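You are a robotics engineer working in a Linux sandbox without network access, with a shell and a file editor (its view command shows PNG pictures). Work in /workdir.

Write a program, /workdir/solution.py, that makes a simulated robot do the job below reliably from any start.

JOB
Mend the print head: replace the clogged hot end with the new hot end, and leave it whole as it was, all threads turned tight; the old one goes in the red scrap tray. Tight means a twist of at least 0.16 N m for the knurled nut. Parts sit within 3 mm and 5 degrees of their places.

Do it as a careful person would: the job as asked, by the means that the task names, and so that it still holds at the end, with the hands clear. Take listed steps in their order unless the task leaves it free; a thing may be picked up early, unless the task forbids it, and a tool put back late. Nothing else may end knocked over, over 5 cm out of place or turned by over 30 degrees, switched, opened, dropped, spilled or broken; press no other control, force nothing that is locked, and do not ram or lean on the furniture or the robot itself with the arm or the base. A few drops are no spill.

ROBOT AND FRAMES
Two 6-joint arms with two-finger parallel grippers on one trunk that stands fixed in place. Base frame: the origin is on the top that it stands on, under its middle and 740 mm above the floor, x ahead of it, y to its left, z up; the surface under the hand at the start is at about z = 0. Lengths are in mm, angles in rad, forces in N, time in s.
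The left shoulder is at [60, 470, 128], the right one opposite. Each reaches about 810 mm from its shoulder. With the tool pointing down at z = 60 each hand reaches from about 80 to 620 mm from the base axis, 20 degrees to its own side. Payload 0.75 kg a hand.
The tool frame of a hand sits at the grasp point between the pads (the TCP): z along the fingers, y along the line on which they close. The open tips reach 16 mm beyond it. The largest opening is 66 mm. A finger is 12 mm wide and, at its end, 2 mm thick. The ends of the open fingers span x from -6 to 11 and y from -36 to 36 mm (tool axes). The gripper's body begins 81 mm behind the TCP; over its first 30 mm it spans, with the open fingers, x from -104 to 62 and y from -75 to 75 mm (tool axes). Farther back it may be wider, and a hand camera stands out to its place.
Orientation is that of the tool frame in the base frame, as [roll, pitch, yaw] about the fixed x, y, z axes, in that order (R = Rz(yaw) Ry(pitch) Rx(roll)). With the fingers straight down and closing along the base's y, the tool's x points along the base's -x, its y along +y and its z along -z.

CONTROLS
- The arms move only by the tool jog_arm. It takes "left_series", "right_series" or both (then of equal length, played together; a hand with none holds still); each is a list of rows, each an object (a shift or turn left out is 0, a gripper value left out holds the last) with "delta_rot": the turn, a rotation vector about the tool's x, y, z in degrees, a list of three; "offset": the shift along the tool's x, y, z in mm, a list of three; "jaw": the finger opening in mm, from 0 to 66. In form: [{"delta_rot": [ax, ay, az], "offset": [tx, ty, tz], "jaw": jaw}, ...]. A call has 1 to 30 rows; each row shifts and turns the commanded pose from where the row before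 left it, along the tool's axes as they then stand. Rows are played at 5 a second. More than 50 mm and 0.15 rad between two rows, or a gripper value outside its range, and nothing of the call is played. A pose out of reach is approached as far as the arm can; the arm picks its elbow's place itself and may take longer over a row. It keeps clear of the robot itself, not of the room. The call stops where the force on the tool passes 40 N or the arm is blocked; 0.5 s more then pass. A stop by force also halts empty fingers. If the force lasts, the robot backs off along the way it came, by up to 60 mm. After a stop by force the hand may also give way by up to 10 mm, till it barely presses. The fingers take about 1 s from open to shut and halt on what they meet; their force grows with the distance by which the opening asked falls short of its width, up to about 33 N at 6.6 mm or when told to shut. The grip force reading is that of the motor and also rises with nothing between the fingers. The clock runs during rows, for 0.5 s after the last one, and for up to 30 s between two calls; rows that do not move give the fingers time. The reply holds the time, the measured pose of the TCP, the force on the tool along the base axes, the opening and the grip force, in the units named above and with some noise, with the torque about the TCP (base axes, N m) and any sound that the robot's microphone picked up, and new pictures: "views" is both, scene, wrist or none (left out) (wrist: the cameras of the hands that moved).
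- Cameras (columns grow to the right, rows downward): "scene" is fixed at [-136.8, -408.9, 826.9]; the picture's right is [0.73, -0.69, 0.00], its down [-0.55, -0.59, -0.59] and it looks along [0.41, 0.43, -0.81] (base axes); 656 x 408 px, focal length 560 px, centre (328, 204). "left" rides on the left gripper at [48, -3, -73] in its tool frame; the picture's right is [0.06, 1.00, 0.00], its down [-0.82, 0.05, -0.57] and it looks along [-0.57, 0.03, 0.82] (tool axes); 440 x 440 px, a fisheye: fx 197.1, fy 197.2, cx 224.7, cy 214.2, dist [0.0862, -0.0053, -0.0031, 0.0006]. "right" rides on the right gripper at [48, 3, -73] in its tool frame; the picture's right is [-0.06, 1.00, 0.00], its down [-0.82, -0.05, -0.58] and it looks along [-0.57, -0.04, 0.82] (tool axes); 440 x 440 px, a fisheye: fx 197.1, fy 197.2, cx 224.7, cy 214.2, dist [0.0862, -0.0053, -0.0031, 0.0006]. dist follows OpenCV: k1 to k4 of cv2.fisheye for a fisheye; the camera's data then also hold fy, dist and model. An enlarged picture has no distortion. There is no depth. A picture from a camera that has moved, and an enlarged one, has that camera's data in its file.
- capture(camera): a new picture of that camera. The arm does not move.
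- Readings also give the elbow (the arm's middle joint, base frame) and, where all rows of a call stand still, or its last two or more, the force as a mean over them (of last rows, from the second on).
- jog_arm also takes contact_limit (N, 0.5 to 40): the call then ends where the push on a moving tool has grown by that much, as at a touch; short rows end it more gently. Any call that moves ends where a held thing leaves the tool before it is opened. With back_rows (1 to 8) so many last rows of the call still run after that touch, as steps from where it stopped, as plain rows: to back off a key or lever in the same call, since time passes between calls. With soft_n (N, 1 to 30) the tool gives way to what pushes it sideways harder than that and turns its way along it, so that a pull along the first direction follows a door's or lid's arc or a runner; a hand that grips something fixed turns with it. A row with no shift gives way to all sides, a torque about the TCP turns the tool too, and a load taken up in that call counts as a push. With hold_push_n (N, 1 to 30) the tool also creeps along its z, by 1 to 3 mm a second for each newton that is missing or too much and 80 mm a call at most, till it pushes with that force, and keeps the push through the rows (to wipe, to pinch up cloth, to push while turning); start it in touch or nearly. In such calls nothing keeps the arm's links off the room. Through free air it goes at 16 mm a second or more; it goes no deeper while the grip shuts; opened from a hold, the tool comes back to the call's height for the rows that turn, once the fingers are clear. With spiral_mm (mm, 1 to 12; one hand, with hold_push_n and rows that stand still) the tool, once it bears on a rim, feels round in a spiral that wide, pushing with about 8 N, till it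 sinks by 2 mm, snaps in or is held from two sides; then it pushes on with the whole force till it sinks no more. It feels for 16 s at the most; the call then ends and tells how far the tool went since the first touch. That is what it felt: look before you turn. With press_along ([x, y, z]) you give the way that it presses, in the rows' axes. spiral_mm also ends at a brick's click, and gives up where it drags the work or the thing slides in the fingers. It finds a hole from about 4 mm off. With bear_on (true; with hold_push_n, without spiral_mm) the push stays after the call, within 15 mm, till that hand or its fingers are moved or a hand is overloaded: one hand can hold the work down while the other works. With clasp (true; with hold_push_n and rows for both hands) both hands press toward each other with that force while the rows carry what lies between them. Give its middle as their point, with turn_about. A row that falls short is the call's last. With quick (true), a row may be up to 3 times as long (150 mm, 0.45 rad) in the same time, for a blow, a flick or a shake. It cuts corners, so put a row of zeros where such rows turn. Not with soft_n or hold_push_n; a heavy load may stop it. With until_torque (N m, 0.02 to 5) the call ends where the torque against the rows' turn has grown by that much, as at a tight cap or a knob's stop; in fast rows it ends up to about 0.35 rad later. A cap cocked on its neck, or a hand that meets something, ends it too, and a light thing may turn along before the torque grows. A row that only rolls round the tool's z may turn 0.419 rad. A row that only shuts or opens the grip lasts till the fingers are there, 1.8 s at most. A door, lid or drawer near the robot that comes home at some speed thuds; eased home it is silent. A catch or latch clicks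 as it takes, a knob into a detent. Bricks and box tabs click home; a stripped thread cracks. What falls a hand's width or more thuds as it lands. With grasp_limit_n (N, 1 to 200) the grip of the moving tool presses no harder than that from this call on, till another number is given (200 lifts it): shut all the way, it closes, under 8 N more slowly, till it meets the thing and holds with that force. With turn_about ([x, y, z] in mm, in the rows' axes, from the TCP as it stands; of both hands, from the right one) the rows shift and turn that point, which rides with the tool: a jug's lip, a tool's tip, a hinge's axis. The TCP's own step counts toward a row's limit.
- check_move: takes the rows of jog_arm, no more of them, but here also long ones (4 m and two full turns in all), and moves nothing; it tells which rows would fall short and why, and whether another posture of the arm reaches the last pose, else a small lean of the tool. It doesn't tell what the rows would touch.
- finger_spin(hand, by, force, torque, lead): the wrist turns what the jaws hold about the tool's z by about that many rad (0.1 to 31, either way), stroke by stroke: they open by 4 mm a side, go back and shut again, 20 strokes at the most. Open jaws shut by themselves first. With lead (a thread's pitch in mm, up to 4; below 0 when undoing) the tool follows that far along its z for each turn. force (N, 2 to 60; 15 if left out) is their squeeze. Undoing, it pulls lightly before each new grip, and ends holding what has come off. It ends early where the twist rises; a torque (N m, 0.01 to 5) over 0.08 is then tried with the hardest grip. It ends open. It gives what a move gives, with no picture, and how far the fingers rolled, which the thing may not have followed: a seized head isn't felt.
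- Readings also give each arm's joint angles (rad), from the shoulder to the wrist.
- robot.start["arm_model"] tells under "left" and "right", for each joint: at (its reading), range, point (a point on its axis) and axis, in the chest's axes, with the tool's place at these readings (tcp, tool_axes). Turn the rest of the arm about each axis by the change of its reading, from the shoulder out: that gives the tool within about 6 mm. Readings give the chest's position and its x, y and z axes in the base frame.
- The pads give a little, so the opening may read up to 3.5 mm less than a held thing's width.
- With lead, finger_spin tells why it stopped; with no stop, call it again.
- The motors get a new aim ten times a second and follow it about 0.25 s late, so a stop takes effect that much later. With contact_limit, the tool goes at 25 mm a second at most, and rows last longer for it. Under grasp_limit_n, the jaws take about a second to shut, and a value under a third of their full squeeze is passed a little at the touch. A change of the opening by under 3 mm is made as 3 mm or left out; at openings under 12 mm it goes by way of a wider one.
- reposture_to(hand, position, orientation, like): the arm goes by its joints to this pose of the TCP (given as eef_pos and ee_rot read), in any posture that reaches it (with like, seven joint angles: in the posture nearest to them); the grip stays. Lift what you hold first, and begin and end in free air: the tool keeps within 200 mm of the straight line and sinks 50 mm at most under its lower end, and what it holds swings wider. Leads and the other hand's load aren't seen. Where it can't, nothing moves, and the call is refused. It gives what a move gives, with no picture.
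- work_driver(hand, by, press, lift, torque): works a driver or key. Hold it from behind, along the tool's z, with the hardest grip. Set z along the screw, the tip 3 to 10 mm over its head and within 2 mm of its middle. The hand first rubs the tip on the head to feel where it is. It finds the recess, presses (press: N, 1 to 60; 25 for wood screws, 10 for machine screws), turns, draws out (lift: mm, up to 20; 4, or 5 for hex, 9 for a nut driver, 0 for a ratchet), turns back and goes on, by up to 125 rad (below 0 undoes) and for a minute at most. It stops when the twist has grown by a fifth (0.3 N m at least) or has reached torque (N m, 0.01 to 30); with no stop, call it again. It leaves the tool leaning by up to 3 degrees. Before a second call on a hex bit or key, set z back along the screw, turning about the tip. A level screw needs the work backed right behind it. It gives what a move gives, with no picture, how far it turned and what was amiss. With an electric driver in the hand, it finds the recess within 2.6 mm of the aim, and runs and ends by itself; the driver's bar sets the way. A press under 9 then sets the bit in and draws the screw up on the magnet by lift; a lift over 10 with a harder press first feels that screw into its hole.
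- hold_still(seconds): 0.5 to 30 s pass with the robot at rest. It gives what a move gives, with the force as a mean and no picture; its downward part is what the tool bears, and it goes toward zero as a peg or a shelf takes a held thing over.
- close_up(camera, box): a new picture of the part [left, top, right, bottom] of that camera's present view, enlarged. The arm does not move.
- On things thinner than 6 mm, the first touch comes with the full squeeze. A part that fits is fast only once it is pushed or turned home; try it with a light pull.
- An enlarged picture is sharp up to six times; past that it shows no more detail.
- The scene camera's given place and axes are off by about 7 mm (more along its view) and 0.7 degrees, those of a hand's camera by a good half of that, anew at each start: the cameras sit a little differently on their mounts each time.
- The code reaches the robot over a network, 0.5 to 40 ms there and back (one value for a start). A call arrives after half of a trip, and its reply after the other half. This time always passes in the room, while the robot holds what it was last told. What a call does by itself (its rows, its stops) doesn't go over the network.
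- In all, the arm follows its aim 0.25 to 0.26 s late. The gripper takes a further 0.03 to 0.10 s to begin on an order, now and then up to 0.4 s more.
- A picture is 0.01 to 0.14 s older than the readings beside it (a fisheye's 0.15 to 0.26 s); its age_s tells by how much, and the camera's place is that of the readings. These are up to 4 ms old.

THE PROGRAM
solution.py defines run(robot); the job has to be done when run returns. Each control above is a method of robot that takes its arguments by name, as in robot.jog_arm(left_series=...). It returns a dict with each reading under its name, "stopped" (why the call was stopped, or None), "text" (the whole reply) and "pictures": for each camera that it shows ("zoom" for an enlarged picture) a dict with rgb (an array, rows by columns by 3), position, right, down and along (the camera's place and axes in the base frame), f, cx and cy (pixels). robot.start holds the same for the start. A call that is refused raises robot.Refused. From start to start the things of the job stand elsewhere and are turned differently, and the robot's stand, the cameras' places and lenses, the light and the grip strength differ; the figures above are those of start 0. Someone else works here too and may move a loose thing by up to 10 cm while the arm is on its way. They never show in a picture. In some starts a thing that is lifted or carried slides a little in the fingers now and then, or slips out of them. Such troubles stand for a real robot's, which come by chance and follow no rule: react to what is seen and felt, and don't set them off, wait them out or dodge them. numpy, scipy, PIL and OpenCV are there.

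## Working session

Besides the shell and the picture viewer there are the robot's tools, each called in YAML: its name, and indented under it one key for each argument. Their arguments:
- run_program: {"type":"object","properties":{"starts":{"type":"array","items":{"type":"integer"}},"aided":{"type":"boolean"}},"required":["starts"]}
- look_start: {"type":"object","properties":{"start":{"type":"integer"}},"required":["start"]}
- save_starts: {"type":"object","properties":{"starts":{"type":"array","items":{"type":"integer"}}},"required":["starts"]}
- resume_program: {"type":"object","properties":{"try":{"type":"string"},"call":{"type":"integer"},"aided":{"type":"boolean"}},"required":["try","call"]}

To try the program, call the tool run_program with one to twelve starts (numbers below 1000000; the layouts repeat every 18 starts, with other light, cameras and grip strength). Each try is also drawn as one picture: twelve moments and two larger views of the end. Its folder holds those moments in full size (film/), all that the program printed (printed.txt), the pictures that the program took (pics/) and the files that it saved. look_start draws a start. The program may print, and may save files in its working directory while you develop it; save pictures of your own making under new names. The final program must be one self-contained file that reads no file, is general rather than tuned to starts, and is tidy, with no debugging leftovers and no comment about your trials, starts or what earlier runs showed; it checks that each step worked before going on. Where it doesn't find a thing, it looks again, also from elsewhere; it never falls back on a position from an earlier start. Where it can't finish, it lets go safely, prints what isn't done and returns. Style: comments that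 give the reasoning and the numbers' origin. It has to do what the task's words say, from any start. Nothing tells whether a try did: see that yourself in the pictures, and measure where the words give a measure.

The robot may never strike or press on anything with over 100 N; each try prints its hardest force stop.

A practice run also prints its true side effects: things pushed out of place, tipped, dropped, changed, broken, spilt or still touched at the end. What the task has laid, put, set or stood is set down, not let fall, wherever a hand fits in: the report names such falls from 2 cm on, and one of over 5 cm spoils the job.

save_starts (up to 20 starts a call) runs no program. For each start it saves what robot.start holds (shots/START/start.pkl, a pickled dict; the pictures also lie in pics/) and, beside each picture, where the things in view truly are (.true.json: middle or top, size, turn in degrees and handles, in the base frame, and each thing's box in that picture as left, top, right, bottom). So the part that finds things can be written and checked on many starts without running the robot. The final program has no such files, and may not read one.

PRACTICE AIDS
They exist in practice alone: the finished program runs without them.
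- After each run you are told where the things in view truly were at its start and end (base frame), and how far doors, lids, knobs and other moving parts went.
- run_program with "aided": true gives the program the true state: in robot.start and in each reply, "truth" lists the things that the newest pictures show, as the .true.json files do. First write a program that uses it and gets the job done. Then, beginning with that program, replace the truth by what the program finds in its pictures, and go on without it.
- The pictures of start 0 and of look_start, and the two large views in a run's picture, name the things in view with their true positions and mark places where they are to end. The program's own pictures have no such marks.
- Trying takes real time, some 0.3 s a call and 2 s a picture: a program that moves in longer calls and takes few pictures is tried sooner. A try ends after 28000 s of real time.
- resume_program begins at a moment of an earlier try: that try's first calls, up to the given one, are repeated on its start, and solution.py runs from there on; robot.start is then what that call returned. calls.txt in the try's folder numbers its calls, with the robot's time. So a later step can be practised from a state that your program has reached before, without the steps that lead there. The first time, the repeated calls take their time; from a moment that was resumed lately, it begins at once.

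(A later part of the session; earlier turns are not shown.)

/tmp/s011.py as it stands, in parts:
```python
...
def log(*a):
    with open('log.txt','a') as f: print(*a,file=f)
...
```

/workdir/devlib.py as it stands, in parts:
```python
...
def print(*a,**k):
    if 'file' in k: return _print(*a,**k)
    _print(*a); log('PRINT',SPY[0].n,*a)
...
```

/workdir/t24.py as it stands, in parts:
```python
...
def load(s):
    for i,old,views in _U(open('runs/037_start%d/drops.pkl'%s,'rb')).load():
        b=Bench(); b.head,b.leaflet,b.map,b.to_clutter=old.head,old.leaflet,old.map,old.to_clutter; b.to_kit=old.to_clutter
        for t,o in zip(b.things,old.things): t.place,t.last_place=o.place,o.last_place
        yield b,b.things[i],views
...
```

View /workdir/runs/050_start131/film.png

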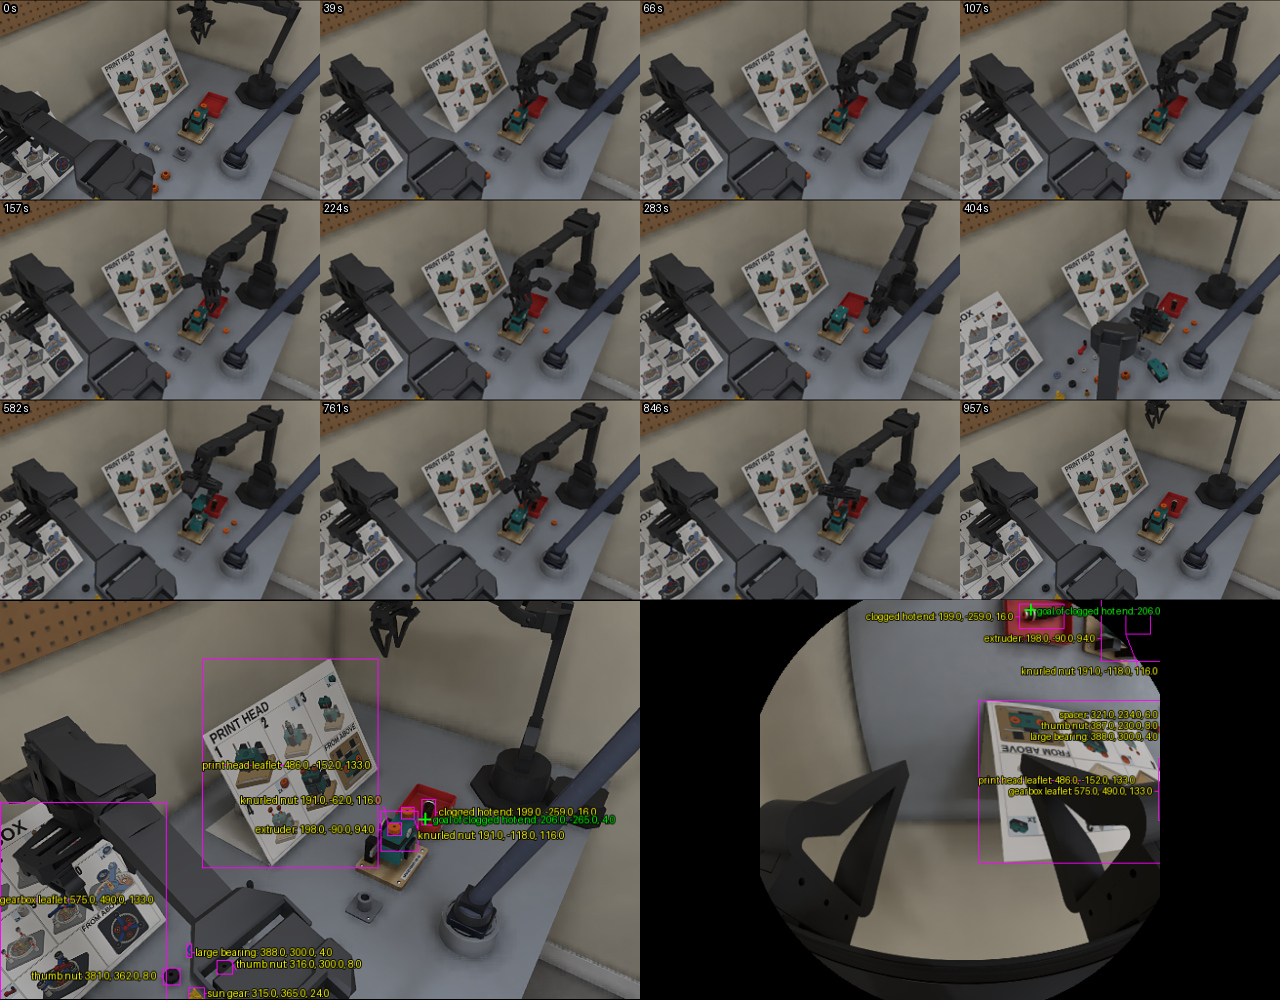

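```bash
cd /workdir; ls runs/050_start131 runs/050_start131/film; ls runs/050_start131/pics | tail -20; cat runs/050_start131/printed.txt
```

```text
runs/050_start131:
calls.txt
film
film.png
pics
printed.txt
solution.py

runs/050_start131/film:
00_0s.png
01_39s.png
02_66s.png
03_107s.png
04_157s.png
05_224s.png
06_283s.png
07_404s.png
08_582s.png
09_761s.png
10_846s.png
11_957s.png
500_zoom.json
500_zoom.png
510_zoom.json
510_zoom.png
511_zoom.json
511_zoom.png
517_zoom.json
517_zoom.png
623_zoom.json
623_zoom.png
624_zoom.json
624_zoom.png
626_zoom.json
626_zoom.png
627_zoom.json
627_zoom.png
629_zoom.json
629_zoom.png
630_zoom.json
630_zoom.png
nut tightened to 0.27 N m
nut tightened to 0.28 N m
the print head is mended
```

```bash
cd /workdir && ls runs/050_start131/pics/*.png | xargs -n1 basename | tr '\n' ' '; echo; grep -n "close_up\|capture" runs/050_start131/calls.txt | awk '{print $1,$2,$3,$4,$5,$6}' | sed -n 60,140p; cat grid.py
```

```text
000_left.png 000_right.png 000_scene.png 003_zoom.png 004_right.png 005_zoom.png 006_zoom.png 008_zoom.png 012_zoom.png 013_left.png 014_zoom.png 015_zoom.png 016_zoom.png 020_zoom.png 023_zoom.png 108_right.png 109_zoom.png 116_zoom.png 120_zoom.png 122_zoom.png 199_right.png 200_zoom.png 208_zoom.png 210_zoom.png 212_zoom.png 219_right.png 220_zoom.png 225_zoom.png 229_zoom.png 231_zoom.png 241_right.png 242_zoom.png 243_zoom.png 249_zoom.png 254_left.png 255_zoom.png 257_zoom.png 264_zoom.png 266_zoom.png 267_zoom.png 269_zoom.png 270_zoom.png 274_zoom.png 290_zoom.png 291_zoom.png 293_right.png 294_zoom.png 298_right.png 299_zoom.png 300_zoom.png 302_right.png 303_zoom.png 305_zoom.png 308_left.png 309_zoom.png 311_zoom.png 318_left.png 319_zoom.png 327_zoom.png 331_right.png 332_zoom.png 334_zoom.png 349_zoom.png 350_zoom.png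 354_zoom.png 366_zoom.png 367_zoom.png 369_right.png 370_zoom.png 372_zoom.png 384_zoom.png 385_zoom.png 388_zoom.png 497_right.png 498_zoom.png 500_zoom.png 510_zoom.png 511_zoom.png 517_zoom.png 623_zoom.png 624_zoom.png 626_zoom.png 627_zoom.png 629_zoom.png 630_zoom.png 
305:305 582.5 s close_up  
306:306 582.7 s close_up  
310:310 586.6 s close_up  
322:322 602.2 s close_up  
323:323 602.5 s close_up  
325:325 609.4 s capture  
326:326 609.6 s close_up  
328:328 611.7 s close_up  
339:339 626.8 s close_up  
340:340 627.0 s close_up  
343:343 630.3 s close_up  
448:448 782.8 s capture  
449:449 783.0 s close_up  
451:451 785.1 s close_up  
461:461 799.8 s close_up  
462:462 800.0 s close_up  
467:467 805.2 s close_up  
570:570 948.7 s close_up  
571:571 948.9 s close_up  
573:573 950.9 s close_up  
574:574 951.1 s close_up  
576:576 952.6 s close_up  
577:577 952.8 s close_up  
import cv2,sys,numpy as np
# usage: grid.py out ncols scale files...
out,nc,sc=sys.argv[1],int(sys.argv[2]),float(sys.argv[3])
ims=[]
for f in sys.argv[4:]:
    im=cv2.imread(f); im=cv2.resize(im,None,fx=sc,fy=sc,interpolation=cv2.INTER_AREA if sc<1 else cv2.INTER_CUBIC)
    cv2.putText(im,f.split('/')[-1][:-4],(3,12),0,0.45,(0,255,255),1); ims.append(im)
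H=max(i.shape[0] for i in ims);W=max(i.shape[1] for i in ims)
ims=[cv2.copyMakeBorder(i,0,H-i.shape[0],0,W-i.shape[1],0) for i in ims]
while len(ims)%nc: ims.append(np.zeros_like(ims[0]))
cv2.imwrite(out,np.vstack([np.hstack(ims[i:i+nc]) for i in range(0,len(ims),nc)]))
```

```bash
cd /workdir && P=runs/050_start131/pics; python3 grid.py v/chk131.png 4 0.5 $P/264_zoom.png $P/274_zoom.png $P/290_zoom.png $P/291_zoom.png $P/294_zoom.png $P/299_zoom.png $P/300_zoom.png $P/303_zoom.png $P/305_zoom.png $P/309_zoom.png $P/311_zoom.png $P/319_zoom.png $P/327_zoom.png $P/624_zoom.png $P/627_zoom.png $P/630_zoom.png && python3 -c "
import cv2;print(cv2.imread('v/chk131.png').shape)"
```

```text
(880, 880, 3)
```

View /workdir/v/chk131.png

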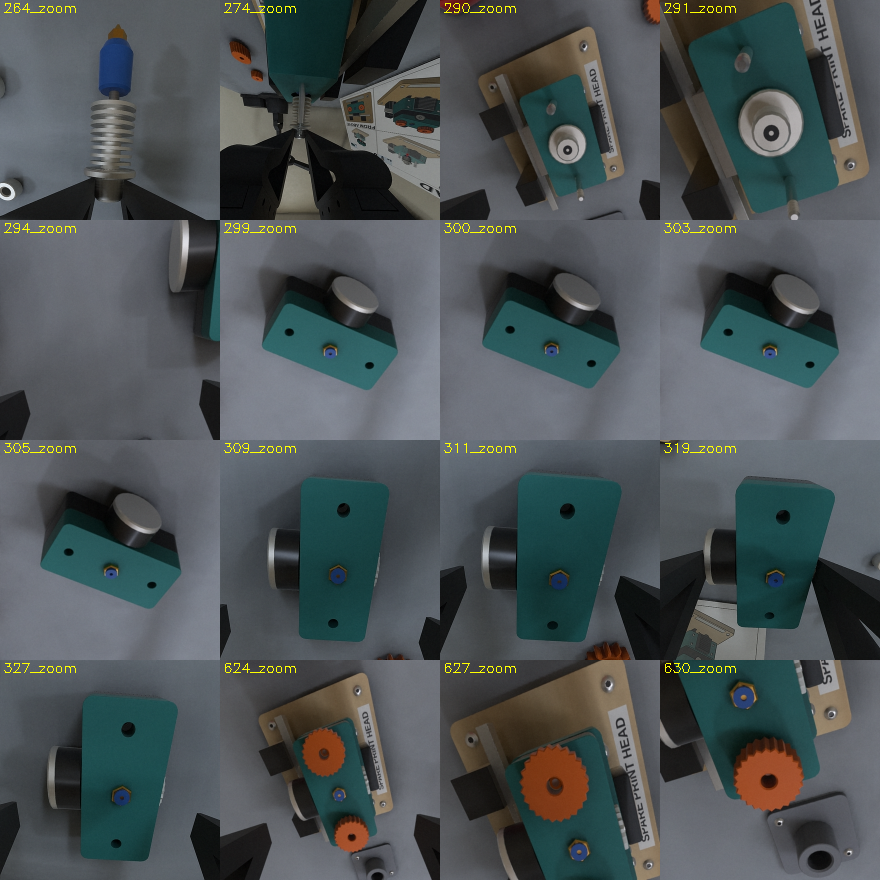

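```bash
cd /workdir && grep -n "def tighten" -A75 solution.py | head -150; grep -n "def run_down\|def screw_on\|def start_nut\|def stroke\|def roll" solution.py
```

```text
1930:    def tighten(self, nut):
1931-        """Pulls of 30 degrees with the hardest grip. The fingers slip at about
1932-        0.25 N m, like a clutch, and a longer slip would walk them off the nut.
1933-        The twist is what the wrist reads beyond its own friction."""
1934-        arm, twists = self.right, []
1935-
1936-        def pull():
1937-            readings = []
1938-            for angle in range(-10, 16, 5):
1939-                arm.roll(angle, rest=2)
1940-                readings.append(self.twist_now())
1941-            return np.array(readings)
1942-
1943-        arm.jaws(35)
1944-        arm.roll(-15)
1945-        friction = np.median(pull())
1946-        for _ in range(5):
1947-            self.grip_nut(nut, -15, ahead=2)
1948-            twists.append(np.median(pull()[-3:]) - friction)
1949-            if len(twists) > 1 and min(twists[-2:]) > 1.2 * self.TIGHT:
1950-                break
1951-        arm.jaws(35)
1952-        arm.go(shift(z=30) @ arm.tool)
1953-        if max(twists) < self.TIGHT:
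1954-            raise Trouble("a nut took only %.2f N m" % max(twists))
1955-        print("nut tightened to %.2f N m" % max(twists))
1956-
1957-    # -- putting a part into its seat
1958-
1959-    def hold_over(self, arm, place, height):
1960-        """The tool pose that holds the part at a height over a place."""
1961-        return place @ shift(z=height) @ inv(arm.held.grip)
1962-
1963-    def line_up(self, arm, seat, high, low, point):
1964-        """Measures head and grip with the part well over its seat, then brings
1965-        it down and sets the point of it that enters first over its hole."""
1966-        self.travel(arm, self.hold_over(arm, seat, high), speed=120)
1967-        if not (self.bench.sight_head(arm) and self.check_grip(arm)):
1968-            raise Trouble("the %s is not to be made out over its seat" % arm.held.name)
1969-        if not arm.held.sits_well():
1970-            raise Trouble("the %s has shifted in the fingers" % arm.held.name)
1971-        point = apply(arm.held.grip, point)
1972-        arm.settle(self.hold_over(arm, seat, high), point, 1.2, 2.5, tries=3)
1973-        arm.go(self.hold_over(arm, seat, low + 1), rest=3, contact_limit=18)
1974-        self.bench.sight_head(arm)
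1975-        arm.settle(self.hold_over(arm, seat, low), point)
1976-
1977-    def sink(self, arm, seat, low):
1978-        """Lets the part down in five stages and returns the height that it has got
1979-        to. One that stays behind is moved round in a circle under the arm's push."""
1980-        def height():
1981-            return (arm.tool @ arm.held.grip)[2, 3] - seat[2, 3]
1982-
1983-        for stage in np.linspace(low, -3, 6)[1:]:
1984-            arm.press(self.hold_over(arm, seat, stage))
1985-            if height() > stage + 4.5:
1986-                circle = [shift(3 * np.cos(a), 3 * np.sin(a)) @ arm.aim for a in np.linspace(0, 2 * np.pi, 13)]
1987-                arm.play(circle + [arm.aim], rest=3)
1988-                if height() > stage + 4.5:
1989-                    break
1990-        return height()
1991-
1992-    def insert(self, arm, seat, high, low, point):
1993-        """A part that is held 5 degrees askew binds part way in, and would bind
1994-        worse if pulled; from 15 mm down it is let go, and its guide sets it straight."""
1995-        thing = arm.held
1996-        for miss in self.TRIES:
1997-            self.line_up(arm, seat @ miss, high, low, point)
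1998-            height = self.sink(arm, seat @ miss, low)
1999-            if height < 15:
2000-                if height > 1.5:
2001-                    arm.press(self.hold_over(arm, seat @ miss, height))
2002-                self.release(arm, self.HOVER)
2003-                thing.place = self.bench.seat(thing)
2004-                return
2005-        raise Trouble("the %s doesn't go into its seat" % thing.name)
874:    def roll(self, to, step=23, rest=1, **options):
1435:    def roll_pose(self, place, degrees):
1890:    def start_nut(self, nut):
1915:    def run_down(self, nut):
```

```bash
cd /workdir && ls runs/049_start118; cat lg.sh; ls runs | sed 's/_start.*//' | sort -u | tr '\n' ' '
```

```text
calls.txt
ck_s1.pkl
ck_s10.pkl
ck_s2.pkl
ck_s3.pkl
ck_s4.pkl
ck_s5.pkl
ck_s6.pkl
ck_s7.pkl
ck_s8.pkl
ck_s9.pkl
film
film.png
fits.pkl
log.txt
pics
printed.txt
solution.py
truths.pkl
#!/bin/bash
# short log: leaves out routine lines.  lg.sh 031_start0 [from-regex]
cat /workdir/runs/$1/log.txt | sed -n "/${2:-.}/,\$p" | grep -v "touch-go True\|stroke False\|sight True 0.[89]\|sight True 1\|^   pull\|rise [01]\.\|rise -0\|torque grew\|drift" | cut -c1-${3:-150}
002 003 004 005 006 007 008 009 010 011 012 013 014 015 016 017 018 019 020 021 022 023 024 025 026 027 028 029 030 031 032 033 034 035 036 037 038 039 040 041 042 043 044 045 046 047 048 049 050 
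```

```bash
cd /workdir && sed -n 1815,1930p solution.py; grep -n "== s9" -A70 runs/049_start118/log.txt | cut -c1-200 | head -120
```

```text
            arm.settle(shift(z=10) @ tool, PAD, 2.0, 1.5, tries=3)
            # The arm is soft: it has touched down once it stays behind its aim.
            for depth in (2, 5, 8, 11):
                arm.press(shift(z=-depth) @ tool)
                if arm.tool[2, 3] > tool[2, 3] - depth + 1.5:
                    break
            self.release(arm)
            if not bench.confirm(arm, thing, thing.place):
                thing.place = None
            return self.locate(thing)
        raise Trouble("there is no free place for the %s" % thing.name)


# ---------------------------------------------------------------------------
# The job, in the order of the leaflet.
# ---------------------------------------------------------------------------


class Job(Hands):
    # Strokes run between these angles of the last joint, whose range is 175.
    SWING = 150
    LEAD = PITCH * 2 * SWING / 360
    # Where to try a part that didn't go in: as measured anew, then to all sides.
    TRIES = [shift(x, y) for x, y in ((0, 0), (0, 0), (1.2, 0), (-1.2, 0), (0, 1.2), (0, -1.2))]
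    TIGHT = 0.16

    # -- turning a nut

    def grip_nut(self, nut, degrees, ahead=0.5):
        """Lets go of a nut on its stud, rolls the hand to an angle and grips anew,
        with the nut some way ahead of the roll axis, toward the pads' middle."""
        arm = self.right
        grasp = Grasp(inv(nut.place) @ self.roll_pose(nut.place @ shift(z=22), degrees) @ shift(-ahead), 24, 36)
        if np.linalg.norm(gap(arm.tool, nut.place @ grasp.tool)[:3]) < 10:
            arm.jaws(grasp.opening)
            arm.roll(degrees)
            arm.settle(nut.place @ grasp.tool, (0, 0, 10), 1.2, 1.5, tries=4)
        elif not self.approach(arm, nut, grasp):
            raise Trouble("the fingers don't get round a nut")
        arm.relax()
        if abs(arm.jaws(0) - grasp.width) > 2.5:
            nut.place = None
            raise Trouble("a nut is not between the fingers")
        return grasp

    def stuck(self, arm, pull):
        """Whether what the fingers hold stays down while the aim rises by pull mm.
        Friction takes up some 5 mm of that, or 9 after a push; the rest pulls with
        under 10 N, half of what makes the fingers slip."""
        aim, height = arm.aim, arm.tool[2, 3]
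        arm.play([shift(z=pull) @ aim], rest=3)
        if arm.tool[2, 3] - height > 2.5:
            return False
        arm.play([aim])
        return True

    def twist_now(self):
        """The reading of the right hand's twist, in the sense of tightening."""
        return -self.right.torque @ self.right.tool[:3, 2]

    def unscrew(self, nut):
        """Strokes until the nut comes up; twice as many as its thread should take at most."""
        arm, top = self.right, self.bench.seat(nut)[2, 3] + THREAD
        for _ in range(16):
            grasp = self.grip_nut(nut, self.SWING)
            arm.roll(-self.SWING)
            if not self.stuck(arm, 10):
                nut.place = arm.tool @ inv(grasp.tool)
                nut.started = False
                self.take(arm, nut, grasp)
                arm.go(shift(z=15) @ arm.tool, speed=40)
                return arm
            nut.place = shift(z=min(self.LEAD, top - nut.place[2, 3])) @ nut.place
        raise Trouble("a nut doesn't come off")

    def start_nut(self, nut):
        """Presses a nut on its stud, gives it a stroke and tries it with a pull.
        The stud's cone draws in a nut that is up to 2 mm off; one that is farther
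        off would roll down beside it."""
        arm, stud = self.get(nut), self.bench.seat(nut)

        def on_stud(seat):
            return np.hypot(*(inv(seat) @ arm.tool @ nut.grip)[:2, 3]) < 2

        for miss in self.TRIES:
            way = heading((self.roll_pose(stud, -self.SWING) @ nut.grip)[:3, 0])
            seat = shift(*(stud @ miss)[:3, 3]) @ turn("z", way)
            self.line_up(arm, seat, 24, THREAD + 4, (0, 0, 0))
            arm.press(self.hold_over(arm, seat, THREAD - 3.5))
            if not on_stud(seat):
                continue
            cocked = arm.roll(self.SWING, until_torque=0.12)
            if cocked:
                arm.roll(-self.SWING - 15)
            elif on_stud(seat) and self.stuck(arm, 15):
                nut.place = nut.last_place = stud @ shift(z=THREAD - self.LEAD)
                nut.started, arm.held = True, None
                return
        raise Trouble("a nut doesn't take its thread")

    def run_down(self, nut):
        """Strokes until the nut bears: near the end of its thread, or twice in a row."""
        arm, bottom, bore = self.right, self.bench.seat(nut)[2, 3], False
        for _ in range(16):
            self.grip_nut(nut, -self.SWING)
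            arm.roll(-self.SWING + 2, rest=0)
            bears = arm.roll(self.SWING, until_torque=0.12)
            done = (np.degrees(arm.q[5]) + self.SWING) / 360 * PITCH
            nut.place = shift(z=-min(done, nut.place[2, 3] - bottom)) @ nut.place
            if bears and (bore or nut.place[2, 3] < bottom + 1.5):
                return
            bore = bears
        nut.started = False
        raise Trouble("a nut doesn't come down on the extruder")

    def tighten(self, nut):
209:== s9 call 568 t 899
210-  570 sight True 0.93 n431 [ 0.2  0.2 -0.4 -0.1  0.  -0.1]
211-  573 sight True 0.92 n422 [-0.1 -1.   0.1 -0.2  0.   0. ]
212-  576 sight True 0.97 n518 [ 0.4  0.8 -0.   0.2 -0.1 -0.1]
213-  579 sight True 0.93 n429 [-0.1  0.2  0.1  0.   0.  -0. ]
214-== s10 call 580 t 908
215-PRINT 580 the print head is mended
```

```bash
cd /workdir && cat devlib.py | head -150; python3 - <<'E'
import pickle,glob
for f in sorted(glob.glob('runs/0[34]*/truths.pkl')):
    try:
        t=pickle.load(open(f,'rb'))
        print(f,len(t))
    except Exception as e: print(f,e)
E
```

```text
import pickle,io,time
np.set_printoptions(precision=2,suppress=True,linewidth=200)
def log(*a):
    with open('log.txt','a') as f: print(*a,file=f)
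def deg6(v): return np.r_[v[:3],np.degrees(v[3:])]
def extra(r): return [l[:300] for l in r['text'].split('\n') if not l.startswith(('left','right','chest','time'))]
TRUTHS=[]
class Spy:
    def __init__(s,r): s.r=r; s.n=0; s.start=r.start; s.Refused=r.Refused; s.truth={}; s.t=0; s.eat(r.start)
    def eat(s,x):
        s.t=x.get('time',s.t)
        if x.get('truth'): s.last=x['truth']
        for t in x.get('truth') or []:
            o=s.truth.get(t['name']); s.truth[t['name']]=t
            if o and t['name'] in ('new hot end','red scrap tray','print head leaflet') and o['centre'][2]<20+200*('leaf' in t['name']) and t['centre'][2]<20+200*('leaf' in t['name']) and np.abs(np.subtract(o['centre'],t['centre'])).max()>3: log('   MOVED',s.n,t['name'],o['centre'],o['yaw'],t['centre'],t['yaw'])
        if x.get('truth'): TRUTHS.append((s.n,x['truth']))
    def __getattr__(s,k):
        def f(**a):
            x=getattr(s.r,k)(**a); s.n+=1; s.eat(x)
            if x.get('stopped'): log('   STOP',s.n,x['stopped'][:300],x.get('right_force'),x.get('right_wrist_torque'))
            e=[l for l in extra(x) if l.startswith(('sound','heard','microphone'))]
            if e: log('   SOUND',s.n,e)
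            for l in x.get('text','').split('\n'):
                if 'as far as' in l or 'short' in l: log('   SHORT',s.n,l[:170],x.get('right_joint angles' if 'right' in l[:8] else 'left_joint angles'))
            return x
        return f
_print=print
def print(*a,**k):
    if 'file' in k: return _print(*a,**k)
    _print(*a); log('PRINT',SPY[0].n,*a)
SPY=[None]; VERB=[0]
class _P(pickle.Pickler):
    def persistent_id(s,o):
        if isinstance(o,Spy): return 'robot'
        if isinstance(o,type) and globals().get(o.__name__) is o and o.__module__==Arm.__module__: return o.__name__
class _U(pickle.Unpickler):
    def persistent_load(s,n): return SPY[0] if n=='robot' else globals()[n]
def save(o,name):
    with open(name,'wb') as f: _P(f).dump(o)
def restore(path): return _U(open(path,'rb')).load()
def checkpoint(job,name):
    save((job,SPY[0].n),'ck_%s.pkl'%name); log('== %s call %d t %.0f'%(name,SPY[0].n,SPY[0].t))
FITS=[]
_fit=fit
def fit(view,solids,guess,doubt,others=(),search=0,reaches=(12,8,5,3,3),start=None):
    f=_fit(view,solids,guess,doubt,others,search,reaches,start)
    if not hasattr(view,'lite'): view.lite={k:v for k,v in view.__dict__.items() if k not in ('smooth','tones')}
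    if start is None: FITS.append((SPY[0].n if SPY[0] else 0,view.lite,solids,guess,doubt,others,search,f.place.copy(),f.share,f.count))
    return f
def dump():
    save(TRUTHS,'truths.pkl'); save(FITS,'fits.pkl')
def trace(cls,name,fn):
    o=getattr(cls,name)
    def f(s,*a,**k):
        pre=fn(s,a,k,None,True); r=o(s,*a,**k); m=fn(s,a,k,(pre,r),False)
        if m: log('  %d'%SPY[0].n,m)
        return r
    setattr(cls,name,f)
def _sight(s,a,k,x,pre):
    if pre: return a[0].tool
    return 'sight %s %.2f n%d %s'%(x[1],FITS[-1][-2],FITS[-1][-1],deg6(gap(x[0],a[0].tool)).round(1))
trace(Bench,'sight_head',_sight)
def _meas(s,a,k,x,pre):
    if not pre: return 'measure %s %.2f n%d %s'%(a[1].name,x[1].share,x[1].count,deg6(gap(a[2],x[1].place)).round(1))
trace(Bench,'measure',_meas)
def _grip(s,a,k,x,pre):
    if pre: return a[0].held.grip
    return 'grip %s n%d %s'%(' '.join('%.2f'%f[-2] for f in FITS[-5:]),FITS[-1][-1],deg6(gap(x[0],a[0].held.grip)).round(1))
trace(Hands,'check_grip',_grip)
def _go(s,a,k,x,pre):
    if not pre and np.linalg.norm(gap(a[0],s.tool)[:3])>7 and k.get('speed')!=25: return 'BIG miss %s F %s q %s way %s sag %s %s'%(deg6(gap(a[0],s.tool)).round(1),s.force,s.q,s.way,(s.sag*1e3).round(),extra(s.reply))
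    if not pre and ('contact_limit' in k or VERB[0]): return 'touch-go %s miss %s F %s'%(x[1],deg6(gap(a[0],s.tool)).round(1),s.force)
trace(Arm,'go',_go)
def _settle(s,a,k,x,pre):
    if pre: return SPY[0].n
    if not x[1] or VERB[0]: return 'settle %s %d %s'%(x[1],SPY[0].n-x[0],(apply(s.tool,a[1])-apply(a[0],a[1])).round(1))
trace(Arm,'settle',_settle)
def _take(s,a,k,x,pre):
    if not pre: return 'take %s %s w%.1f cost %.1f at %s'%(a[0].side,a[1].name,a[0].opening,a[2].cost,a[1].last_place[:3,3].round())
trace(Hands,'take',_take)
def _rel(s,a,k,x,pre):
    if pre: return a[0].held
    return 'release %s at %s'%(x[0].name,x[0].place[:3,3].round(1))
trace(Hands,'release',_rel)
JOB=[None]
def begin(path=None):
    if path is None: JOB[0]=Job(SPY[0])
    else: JOB[0],SPY[0].n=restore('/workdir/runs/'+path+'.pkl')
    return JOB[0]
def run(robot):
    SPY[0]=robot=Spy(robot)
    try: run2(robot)
    except Exception as e:
        import traceback; log(traceback.format_exc()[-900:]); print('CRASH',repr(e)); checkpoint(JOB[0],'crash')
    finally: dump()
# drop injection: DROP['thing']=rows after which the jaws open once
DROP={}
_play=Arm.play
def _dropping(s,aims,jaw=None,rest=0,**k):
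    aims=list(aims); t=s.held
    if t is not None and t in DROP and 'until_torque' not in k:
        if DROP[t]<len(aims):
            n=DROP.pop(t)
            if n: _play(s,aims[:n],jaw)
            log('   INJECT',SPY[0].n,t.name,(s.tool@t.grip)[:3,3].round())
            _play(s,aims[n:n+2],min(66,t.width+7),2); _play(s,[s.aim],0,2); return False
        DROP[t]-=len(aims)
    return _play(s,aims,jaw,rest,**k)
Arm.play=_dropping
runs/031_start0/truths.pkl 283
runs/031_start1/truths.pkl 293
runs/031_start10/truths.pkl 255
runs/031_start12/truths.pkl 318
runs/031_start16/truths.pkl 242
runs/031_start8/truths.pkl 624
runs/032_start1/truths.pkl 127
runs/033_start1/truths.pkl 13
runs/034_start1/truths.pkl 151
runs/035_start1/truths.pkl 59
runs/036_start1/truths.pkl 625
runs/036_start12/truths.pkl 274
runs/036_start14/truths.pkl 543
runs/036_start16/truths.pkl 598
runs/036_start3/truths.pkl 526
runs/036_start4/truths.pkl 559
runs/036_start5/truths.pkl 267
runs/036_start7/truths.pkl 584
runs/036_start8/truths.pkl 602
runs/037_start18/truths.pkl 297
runs/037_start20/truths.pkl 280
runs/037_start22/truths.pkl 267
runs/037_start24/truths.pkl 282
runs/037_start27/truths.pkl 290
runs/037_start29/truths.pkl 271
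runs/037_start31/truths.pkl 313
runs/037_start35/truths.pkl 288
runs/038_start1/truths.pkl 589
runs/038_start12/truths.pkl 537
runs/038_start15/truths.pkl 238
runs/038_start16/truths.pkl 708
runs/038_start5/truths.pkl 572
runs/038_start7/truths.pkl 525
runs/039_start15/truths.pkl 196
runs/039_start16/truths.pkl 8
runs/039_start19/truths.pkl 8
runs/039_start21/truths.pkl 8
runs/039_start23/truths.pkl 15
runs/039_start26/truths.pkl 10
runs/040_start15/truths.pkl 566
runs/040_start19/truths.pkl 726
runs/040_start21/truths.pkl 336
runs/040_start23/truths.pkl 709
runs/040_start26/truths.pkl 737
runs/041_start100/truths.pkl 0
runs/041_start101/truths.pkl 0
runs/041_start102/truths.pkl 0
runs/041_start103/truths.pkl 0
runs/041_start104/truths.pkl 0
runs/041_start105/truths.pkl 0
runs/042_start106/truths.pkl 0
runs/042_start107/truths.pkl 0
runs/042_start108/truths.pkl 0
runs/042_start109/truths.pkl 0
runs/042_start110/truths.pkl 0
runs/042_start111/truths.pkl 0
runs/042_start112/truths.pkl 0
runs/042_start113/truths.pkl 0
runs/042_start114/truths.pkl 0
runs/042_start115/truths.pkl 0
runs/042_start116/truths.pkl 0
runs/042_start117/truths.pkl 0
runs/043_start34/truths.pkl 878
runs/043_start36/truths.pkl 282
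runs/043_start37/truths.pkl 786
runs/043_start38/truths.pkl 283
runs/043_start39/truths.pkl 152
runs/043_start40/truths.pkl 684
runs/043_start41/truths.pkl 774
runs/043_start42/truths.pkl 372
runs/043_start43/truths.pkl 363
runs/043_start44/truths.pkl 341
runs/043_start45/truths.pkl 702
runs/043_start52/truths.pkl 387
runs/044_start0/truths.pkl 14
runs/045_start0/truths.pkl 14
runs/046_start36/truths.pkl 345
runs/046_start38/truths.pkl 695
runs/046_start39/truths.pkl 479
runs/046_start44/truths.pkl 280
runs/046_start46/truths.pkl 327
runs/046_start47/truths.pkl 365
runs/046_start48/truths.pkl 744
runs/046_start49/truths.pkl 797
runs/047_start47/truths.pkl 303
runs/048_start47/truths.pkl 157
runs/049_start118/truths.pkl 0
runs/049_start119/truths.pkl 0
runs/049_start120/truths.pkl 0
runs/049_start121/truths.pkl 0
runs/049_start122/truths.pkl 0
runs/049_start123/truths.pkl 0
runs/049_start124/truths.pkl 0
runs/049_start125/truths.pkl 0
runs/049_start126/truths.pkl 0
runs/049_start127/truths.pkl 0
runs/049_start128/truths.pkl 0
runs/049_start129/truths.pkl 0
```

```bash
cd /workdir && python3 - <<'E'
import pickle,glob,numpy as np
for r in ['036_start1','036_start3','036_start4','036_start7','036_start8','036_start14','036_start16','038_start1','038_start5','038_start7','038_start12','038_start16','040_start15','040_start19','040_start23','043_start34','043_start37','043_start40','043_start41','043_start45','046_start38','046_start48','046_start49']:
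    t=pickle.load(open('runs/%s/truths.pkl'%r,'rb'))
    last=[x for x in t[-1][1] if x['name']=='knurled nut']
    pr=[l.strip() for l in open('runs/%s/printed.txt'%r) if 'tight' in l]
    print(r,[(x['centre'],x['yaw']) for x in last],pr)
print(t[-1][1][0])
E
```

```text
036_start1 [([241.0, -12.0, 116.0], 127.0), ([241.0, -68.0, 116.0], 101.0)] ['nut tightened to 0.22 N m', 'nut tightened to 0.27 N m']
036_start3 [([241.0, -12.0, 116.0], 17.0), ([241.0, -68.0, 116.0], 172.0)] ['nut tightened to 0.21 N m', 'nut tightened to 0.23 N m']
036_start4 [([241.0, -62.0, 116.0], 9.0), ([241.0, -118.0, 116.0], -47.0)] ['nut tightened to 0.33 N m', 'nut tightened to 0.29 N m']
036_start7 [([241.0, -62.0, 116.0], 20.0), ([241.0, -118.0, 116.0], 19.0)] ['nut tightened to 0.29 N m', 'nut tightened to 0.32 N m']
036_start8 [([191.0, -12.0, 116.0], 119.0), ([191.0, -68.0, 116.0], 108.0)] ['nut tightened to 0.23 N m', 'nut tightened to 0.24 N m']
036_start14 [([191.0, -12.0, 116.0], -6.0), ([191.0, -68.0, 116.0], 110.0)] ['nut tightened to 0.23 N m', 'nut tightened to 0.25 N m']
036_start16 [([241.0, -62.0, 116.0], -2.0), ([241.0, -118.0, 116.0], 21.0)] ['nut tightened to 0.28 N m', 'nut tightened to 0.27 N m']
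038_start1 [([241.0, -12.0, 116.0], 90.0), ([241.0, -68.0, 116.0], 85.0)] ['nut tightened to 0.28 N m', 'nut tightened to 0.20 N m']
038_start5 [([191.0, -62.0, 116.0], 37.0), ([191.0, -118.0, 116.0], 95.0)] ['nut tightened to 0.26 N m', 'nut tightened to 0.24 N m']
038_start7 [([241.0, -62.0, 116.0], 105.0), ([241.0, -118.0, 116.0], 110.0)] ['nut tightened to 0.24 N m', 'nut tightened to 0.27 N m']
038_start12 [([241.0, -62.0, 116.0], 100.0), ([241.0, -118.0, 116.0], 161.0)] ['nut tightened to 0.22 N m', 'nut tightened to 0.25 N m']
038_start16 [([124.0, -54.0, 8.0], -178.0), ([147.0, 6.0, 8.0], 5.0)] []
040_start15 [([248.0, -350.0, 8.0], -41.0), ([93.0, 56.0, 8.0], -41.0)] []
040_start19 [([241.0, -12.0, 116.0], 3.0), ([241.0, -68.0, 116.0], -35.0)] ['nut tightened to 0.27 N m', 'nut tightened to 0.25 N m']
040_start23 [([191.0, -62.0, 116.0], 95.0), ([191.0, -118.0, 116.0], -12.0)] ['nut tightened to 0.28 N m', 'nut tightened to 0.29 N m']
043_start34 [([241.0, -62.0, 116.0], -125.0), ([241.0, -118.0, 116.0], -169.0)] ['nut tightened to 0.26 N m', 'nut tightened to 0.24 N m']
043_start37 [([241.0, -12.0, 116.0], 59.0), ([241.0, -68.0, 116.0], -146.0)] ['nut tightened to 0.25 N m', 'nut tightened to 0.28 N m']
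043_start40 [([241.0, -62.0, 116.0], -154.0), ([241.0, -118.0, 116.0], 84.0)] ['nut tightened to 0.25 N m', 'nut tightened to 0.40 N m']
043_start41 [([191.0, -62.0, 116.0], 100.0), ([191.0, -118.0, 116.0], 142.0)] ['nut tightened to 0.28 N m', 'nut tightened to 0.23 N m']
043_start45 [([191.0, -112.0, 116.0], 133.0), ([191.0, -168.0, 116.0], 129.0)] ['nut tightened to 0.28 N m', 'nut tightened to 0.28 N m']
046_start38 [([241.0, -12.0, 116.0], 92.0), ([241.0, -68.0, 116.0], 47.0)] ['nut tightened to 0.23 N m', 'nut tightened to 0.25 N m']
046_start48 [([241.0, -62.0, 116.0], -33.0), ([241.0, -118.0, 116.0], -10.0)] ['nut tightened to 0.22 N m', 'nut tightened to 0.30 N m']
046_start49 [([191.0, -12.0, 116.0], 175.0), ([191.0, -68.0, 116.0], 89.0)] ['nut tightened to 0.29 N m', 'nut tightened to 0.24 N m']
{'name': 'new hot end', 'centre': [191.0, -40.0, 55.0], 'size': [28.0, 28.0, 76.0], 'yaw': 170.0, 'tilt': 0, 'foot_top_z': [17.0, 93.0]}
```

```bash
cd /workdir && python3 - <<'E'
import pickle,glob,numpy as np
for r in ['038_start1','038_start5','038_start7','038_start12','040_start19','040_start23','043_start34','043_start37','043_start40','043_start41','043_start45','046_start38','046_start48','046_start49']:
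    t=pickle.load(open('runs/%s/truths.pkl'%r,'rb'))
    last=[x for x in t[-1][1] if x['name']=='knurled nut']
    ev=[l.split() for l in open('runs/%s/log.txt'%r) if 'tightened' in l]
    for e in ev:
        n=int(e[1])
        # which nut moved
        best=None
        for L in last:
            ys=[]
            for k,tr in t:
                if n-60<=k<=n:
                    for x in tr:
                        if x['name']=='knurled nut' and np.hypot(*np.subtract(x['centre'],L['centre'])[:2])<4: ys.append((k,x['yaw']))
            if len(ys)>5:
                u=np.degrees(np.unwrap(np.radians([y for k,y in ys])))
                if best is None or np.ptp(u)>best[0]: best=(np.ptp(u),ys,u)
        if best is None: print(r,n,'none'); continue
        _,ys,u=best
        print(r,e[5],' '.join('%d'%(v-u[-1]) for (k,_),v in zip(ys,u) if k>n-36))
E
```

```text
038_start1 0.28 109 111 107 5 5 5 5 5 5 5 5 5 5 5 5 5 5 5 5 4 4 4 3 3 3 3 3 3 3 3 2 2 1 1 0 0
038_start1 0.20 6 6 6 6 6 6 5 5 4 4 4 4 4 4 4 4 4 3 3 2 2 2 2 2 2 2 2 2 2 1 1 0 0 0 0 0
038_start5 0.26 112 110 3 4 4 4 4 4 4 4 4 4 4 4 4 4 4 4 3 3 3 2 2 2 2 2 2 2 1 1 1 0 0 0 0 0
038_start5 0.24 116 116 114 4 4 4 4 4 4 4 4 4 4 4 4 4 4 4 4 3 3 2 2 2 2 2 2 2 2 1 1 1 0 0 0 0
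038_start7 0.24 104 104 104 6 6 6 6 6 6 6 6 6 6 6 6 6 6 6 6 5 4 3 3 2 2 2 2 2 2 2 1 1 1 0 0 0
038_start7 0.27 114 114 114 3 3 3 3 3 3 3 3 3 3 3 3 3 3 3 3 3 2 2 1 1 1 1 1 1 1 0 0 0 0 0 0 0
038_start12 0.22 116 116 115 4 4 4 4 4 4 4 4 4 4 4 4 4 4 4 3 3 3 3 2 2 2 2 2 2 2 1 1 1 1 1 0 0
038_start12 0.25 117 116 3 4 4 4 4 4 4 4 4 4 4 4 4 4 3 3 2 2 2 2 2 2 2 2 2 2 1 1 0 0 0 0 0 0
040_start19 0.27 113 111 3 4 4 4 4 4 4 4 4 4 4 4 4 4 3 3 3 3 2 2 2 2 2 2 2 2 1 1 1 0 0 0 0 0
040_start19 0.25 109 17 18 18 18 18 18 18 18 18 18 18 18 18 18 15 11 8 3 1 1 1 1 1 1 1 1 1 0 0 0 0 0 0 0 0
040_start23 0.28 10 10 10 10 10 10 10 10 10 10 10 10 10 10 10 9 9 9 7 4 4 4 4 4 4 4 4 4 2 1 1 0 0 0 0 0
040_start23 0.29 4 4 4 4 4 4 4 4 4 4 4 4 4 4 4 4 3 3 2 2 2 2 2 2 2 2 2 2 2 2 1 1 0 0 0 0
043_start34 0.26 22 22 22 22 22 22 22 22 22 22 22 22 22 22 22 18 13 9 5 3 3 3 3 3 3 3 3 3 3 2 1 1 0 0 0 0
043_start34 0.24 5 4 4 4 4 3 3 3 3 3 3 3 3 3 3 3 2 2 2 2 2 2 2 2 2 2 2 2 2 1 1 1 0 0 0 0
043_start37 0.25 5 5 5 5 5 4 4 4 4 3 3 3 3 3 3 3 3 2 2 2 2 1 1 1 1 1 1 1 1 1 0 0 0 0 0 0
043_start37 0.28 2 2 2 2 2 2 2 2 2 2 2 2 2 2 2 1 1 1 1 0 0 0 0 0 0 0 0 0 0 0 0 0 0 0 0 0
043_start40 0.25 112 4 4 4 4 4 4 4 4 4 4 4 4 4 4 4 4 4 4 3 3 3 2 2 2 2 2 2 2 1 1 1 0 0 0 0
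043_start40 0.40 122 7 8 8 8 8 8 8 8 8 8 8 8 8 8 8 8 7 7 5 3 3 2 2 2 2 2 2 2 2 1 1 0 0 0 0
043_start41 0.28 120 5 5 5 5 5 5 5 5 5 5 5 5 5 5 5 4 4 3 3 3 2 2 2 2 2 2 2 2 2 1 1 1 0 0 0
043_start41 0.23 122 122 21 21 21 21 21 21 21 21 21 21 21 21 21 21 21 21 18 13 12 12 10 7 7 7 7 7 6 4 1 1 0 0 0 0
043_start45 0.28 106 3 3 3 3 3 3 3 3 3 3 3 3 3 3 3 3 3 2 2 2 2 2 2 2 2 2 2 1 1 1 0 0 0 0 0
043_start45 0.28 114 114 114 112 4 4 4 4 4 4 4 4 4 4 4 4 4 4 4 4 3 3 2 2 2 2 2 2 2 1 1 1 0 0 0 0
046_start38 0.23 116 115 3 4 4 4 4 4 4 4 4 4 4 4 4 4 4 4 3 3 3 3 2 2 2 2 2 2 2 1 1 1 1 0 0 0
046_start38 0.25 4 5 5 5 5 5 5 5 5 5 5 5 5 5 5 4 4 4 3 3 2 2 2 2 2 2 2 2 2 2 2 1 1 0 0 0
046_start48 0.22 3 3 3 3 3 3 3 3 3 3 3 3 3 3 3 3 3 3 2 2 2 2 2 2 2 2 2 2 1 1 1 0 0 0 0 0
046_start48 0.30 14 14 12 10 7 6 5 5 5 5 5 5 5 5 5 5 3 3 3 3 3 3 3 3 3 3 3 3 2 2 2 1 1 0 0 0
046_start49 0.29 105 102 4 4 4 4 4 4 4 4 4 4 4 4 4 4 4 4 4 3 3 2 2 2 2 2 2 2 2 1 1 1 0 0 0 0
046_start49 0.24 4 4 4 4 4 4 4 4 4 4 4 4 4 4 4 4 4 4 3 3 3 2 2 2 2 2 2 2 2 2 1 1 1 0 0 0
```

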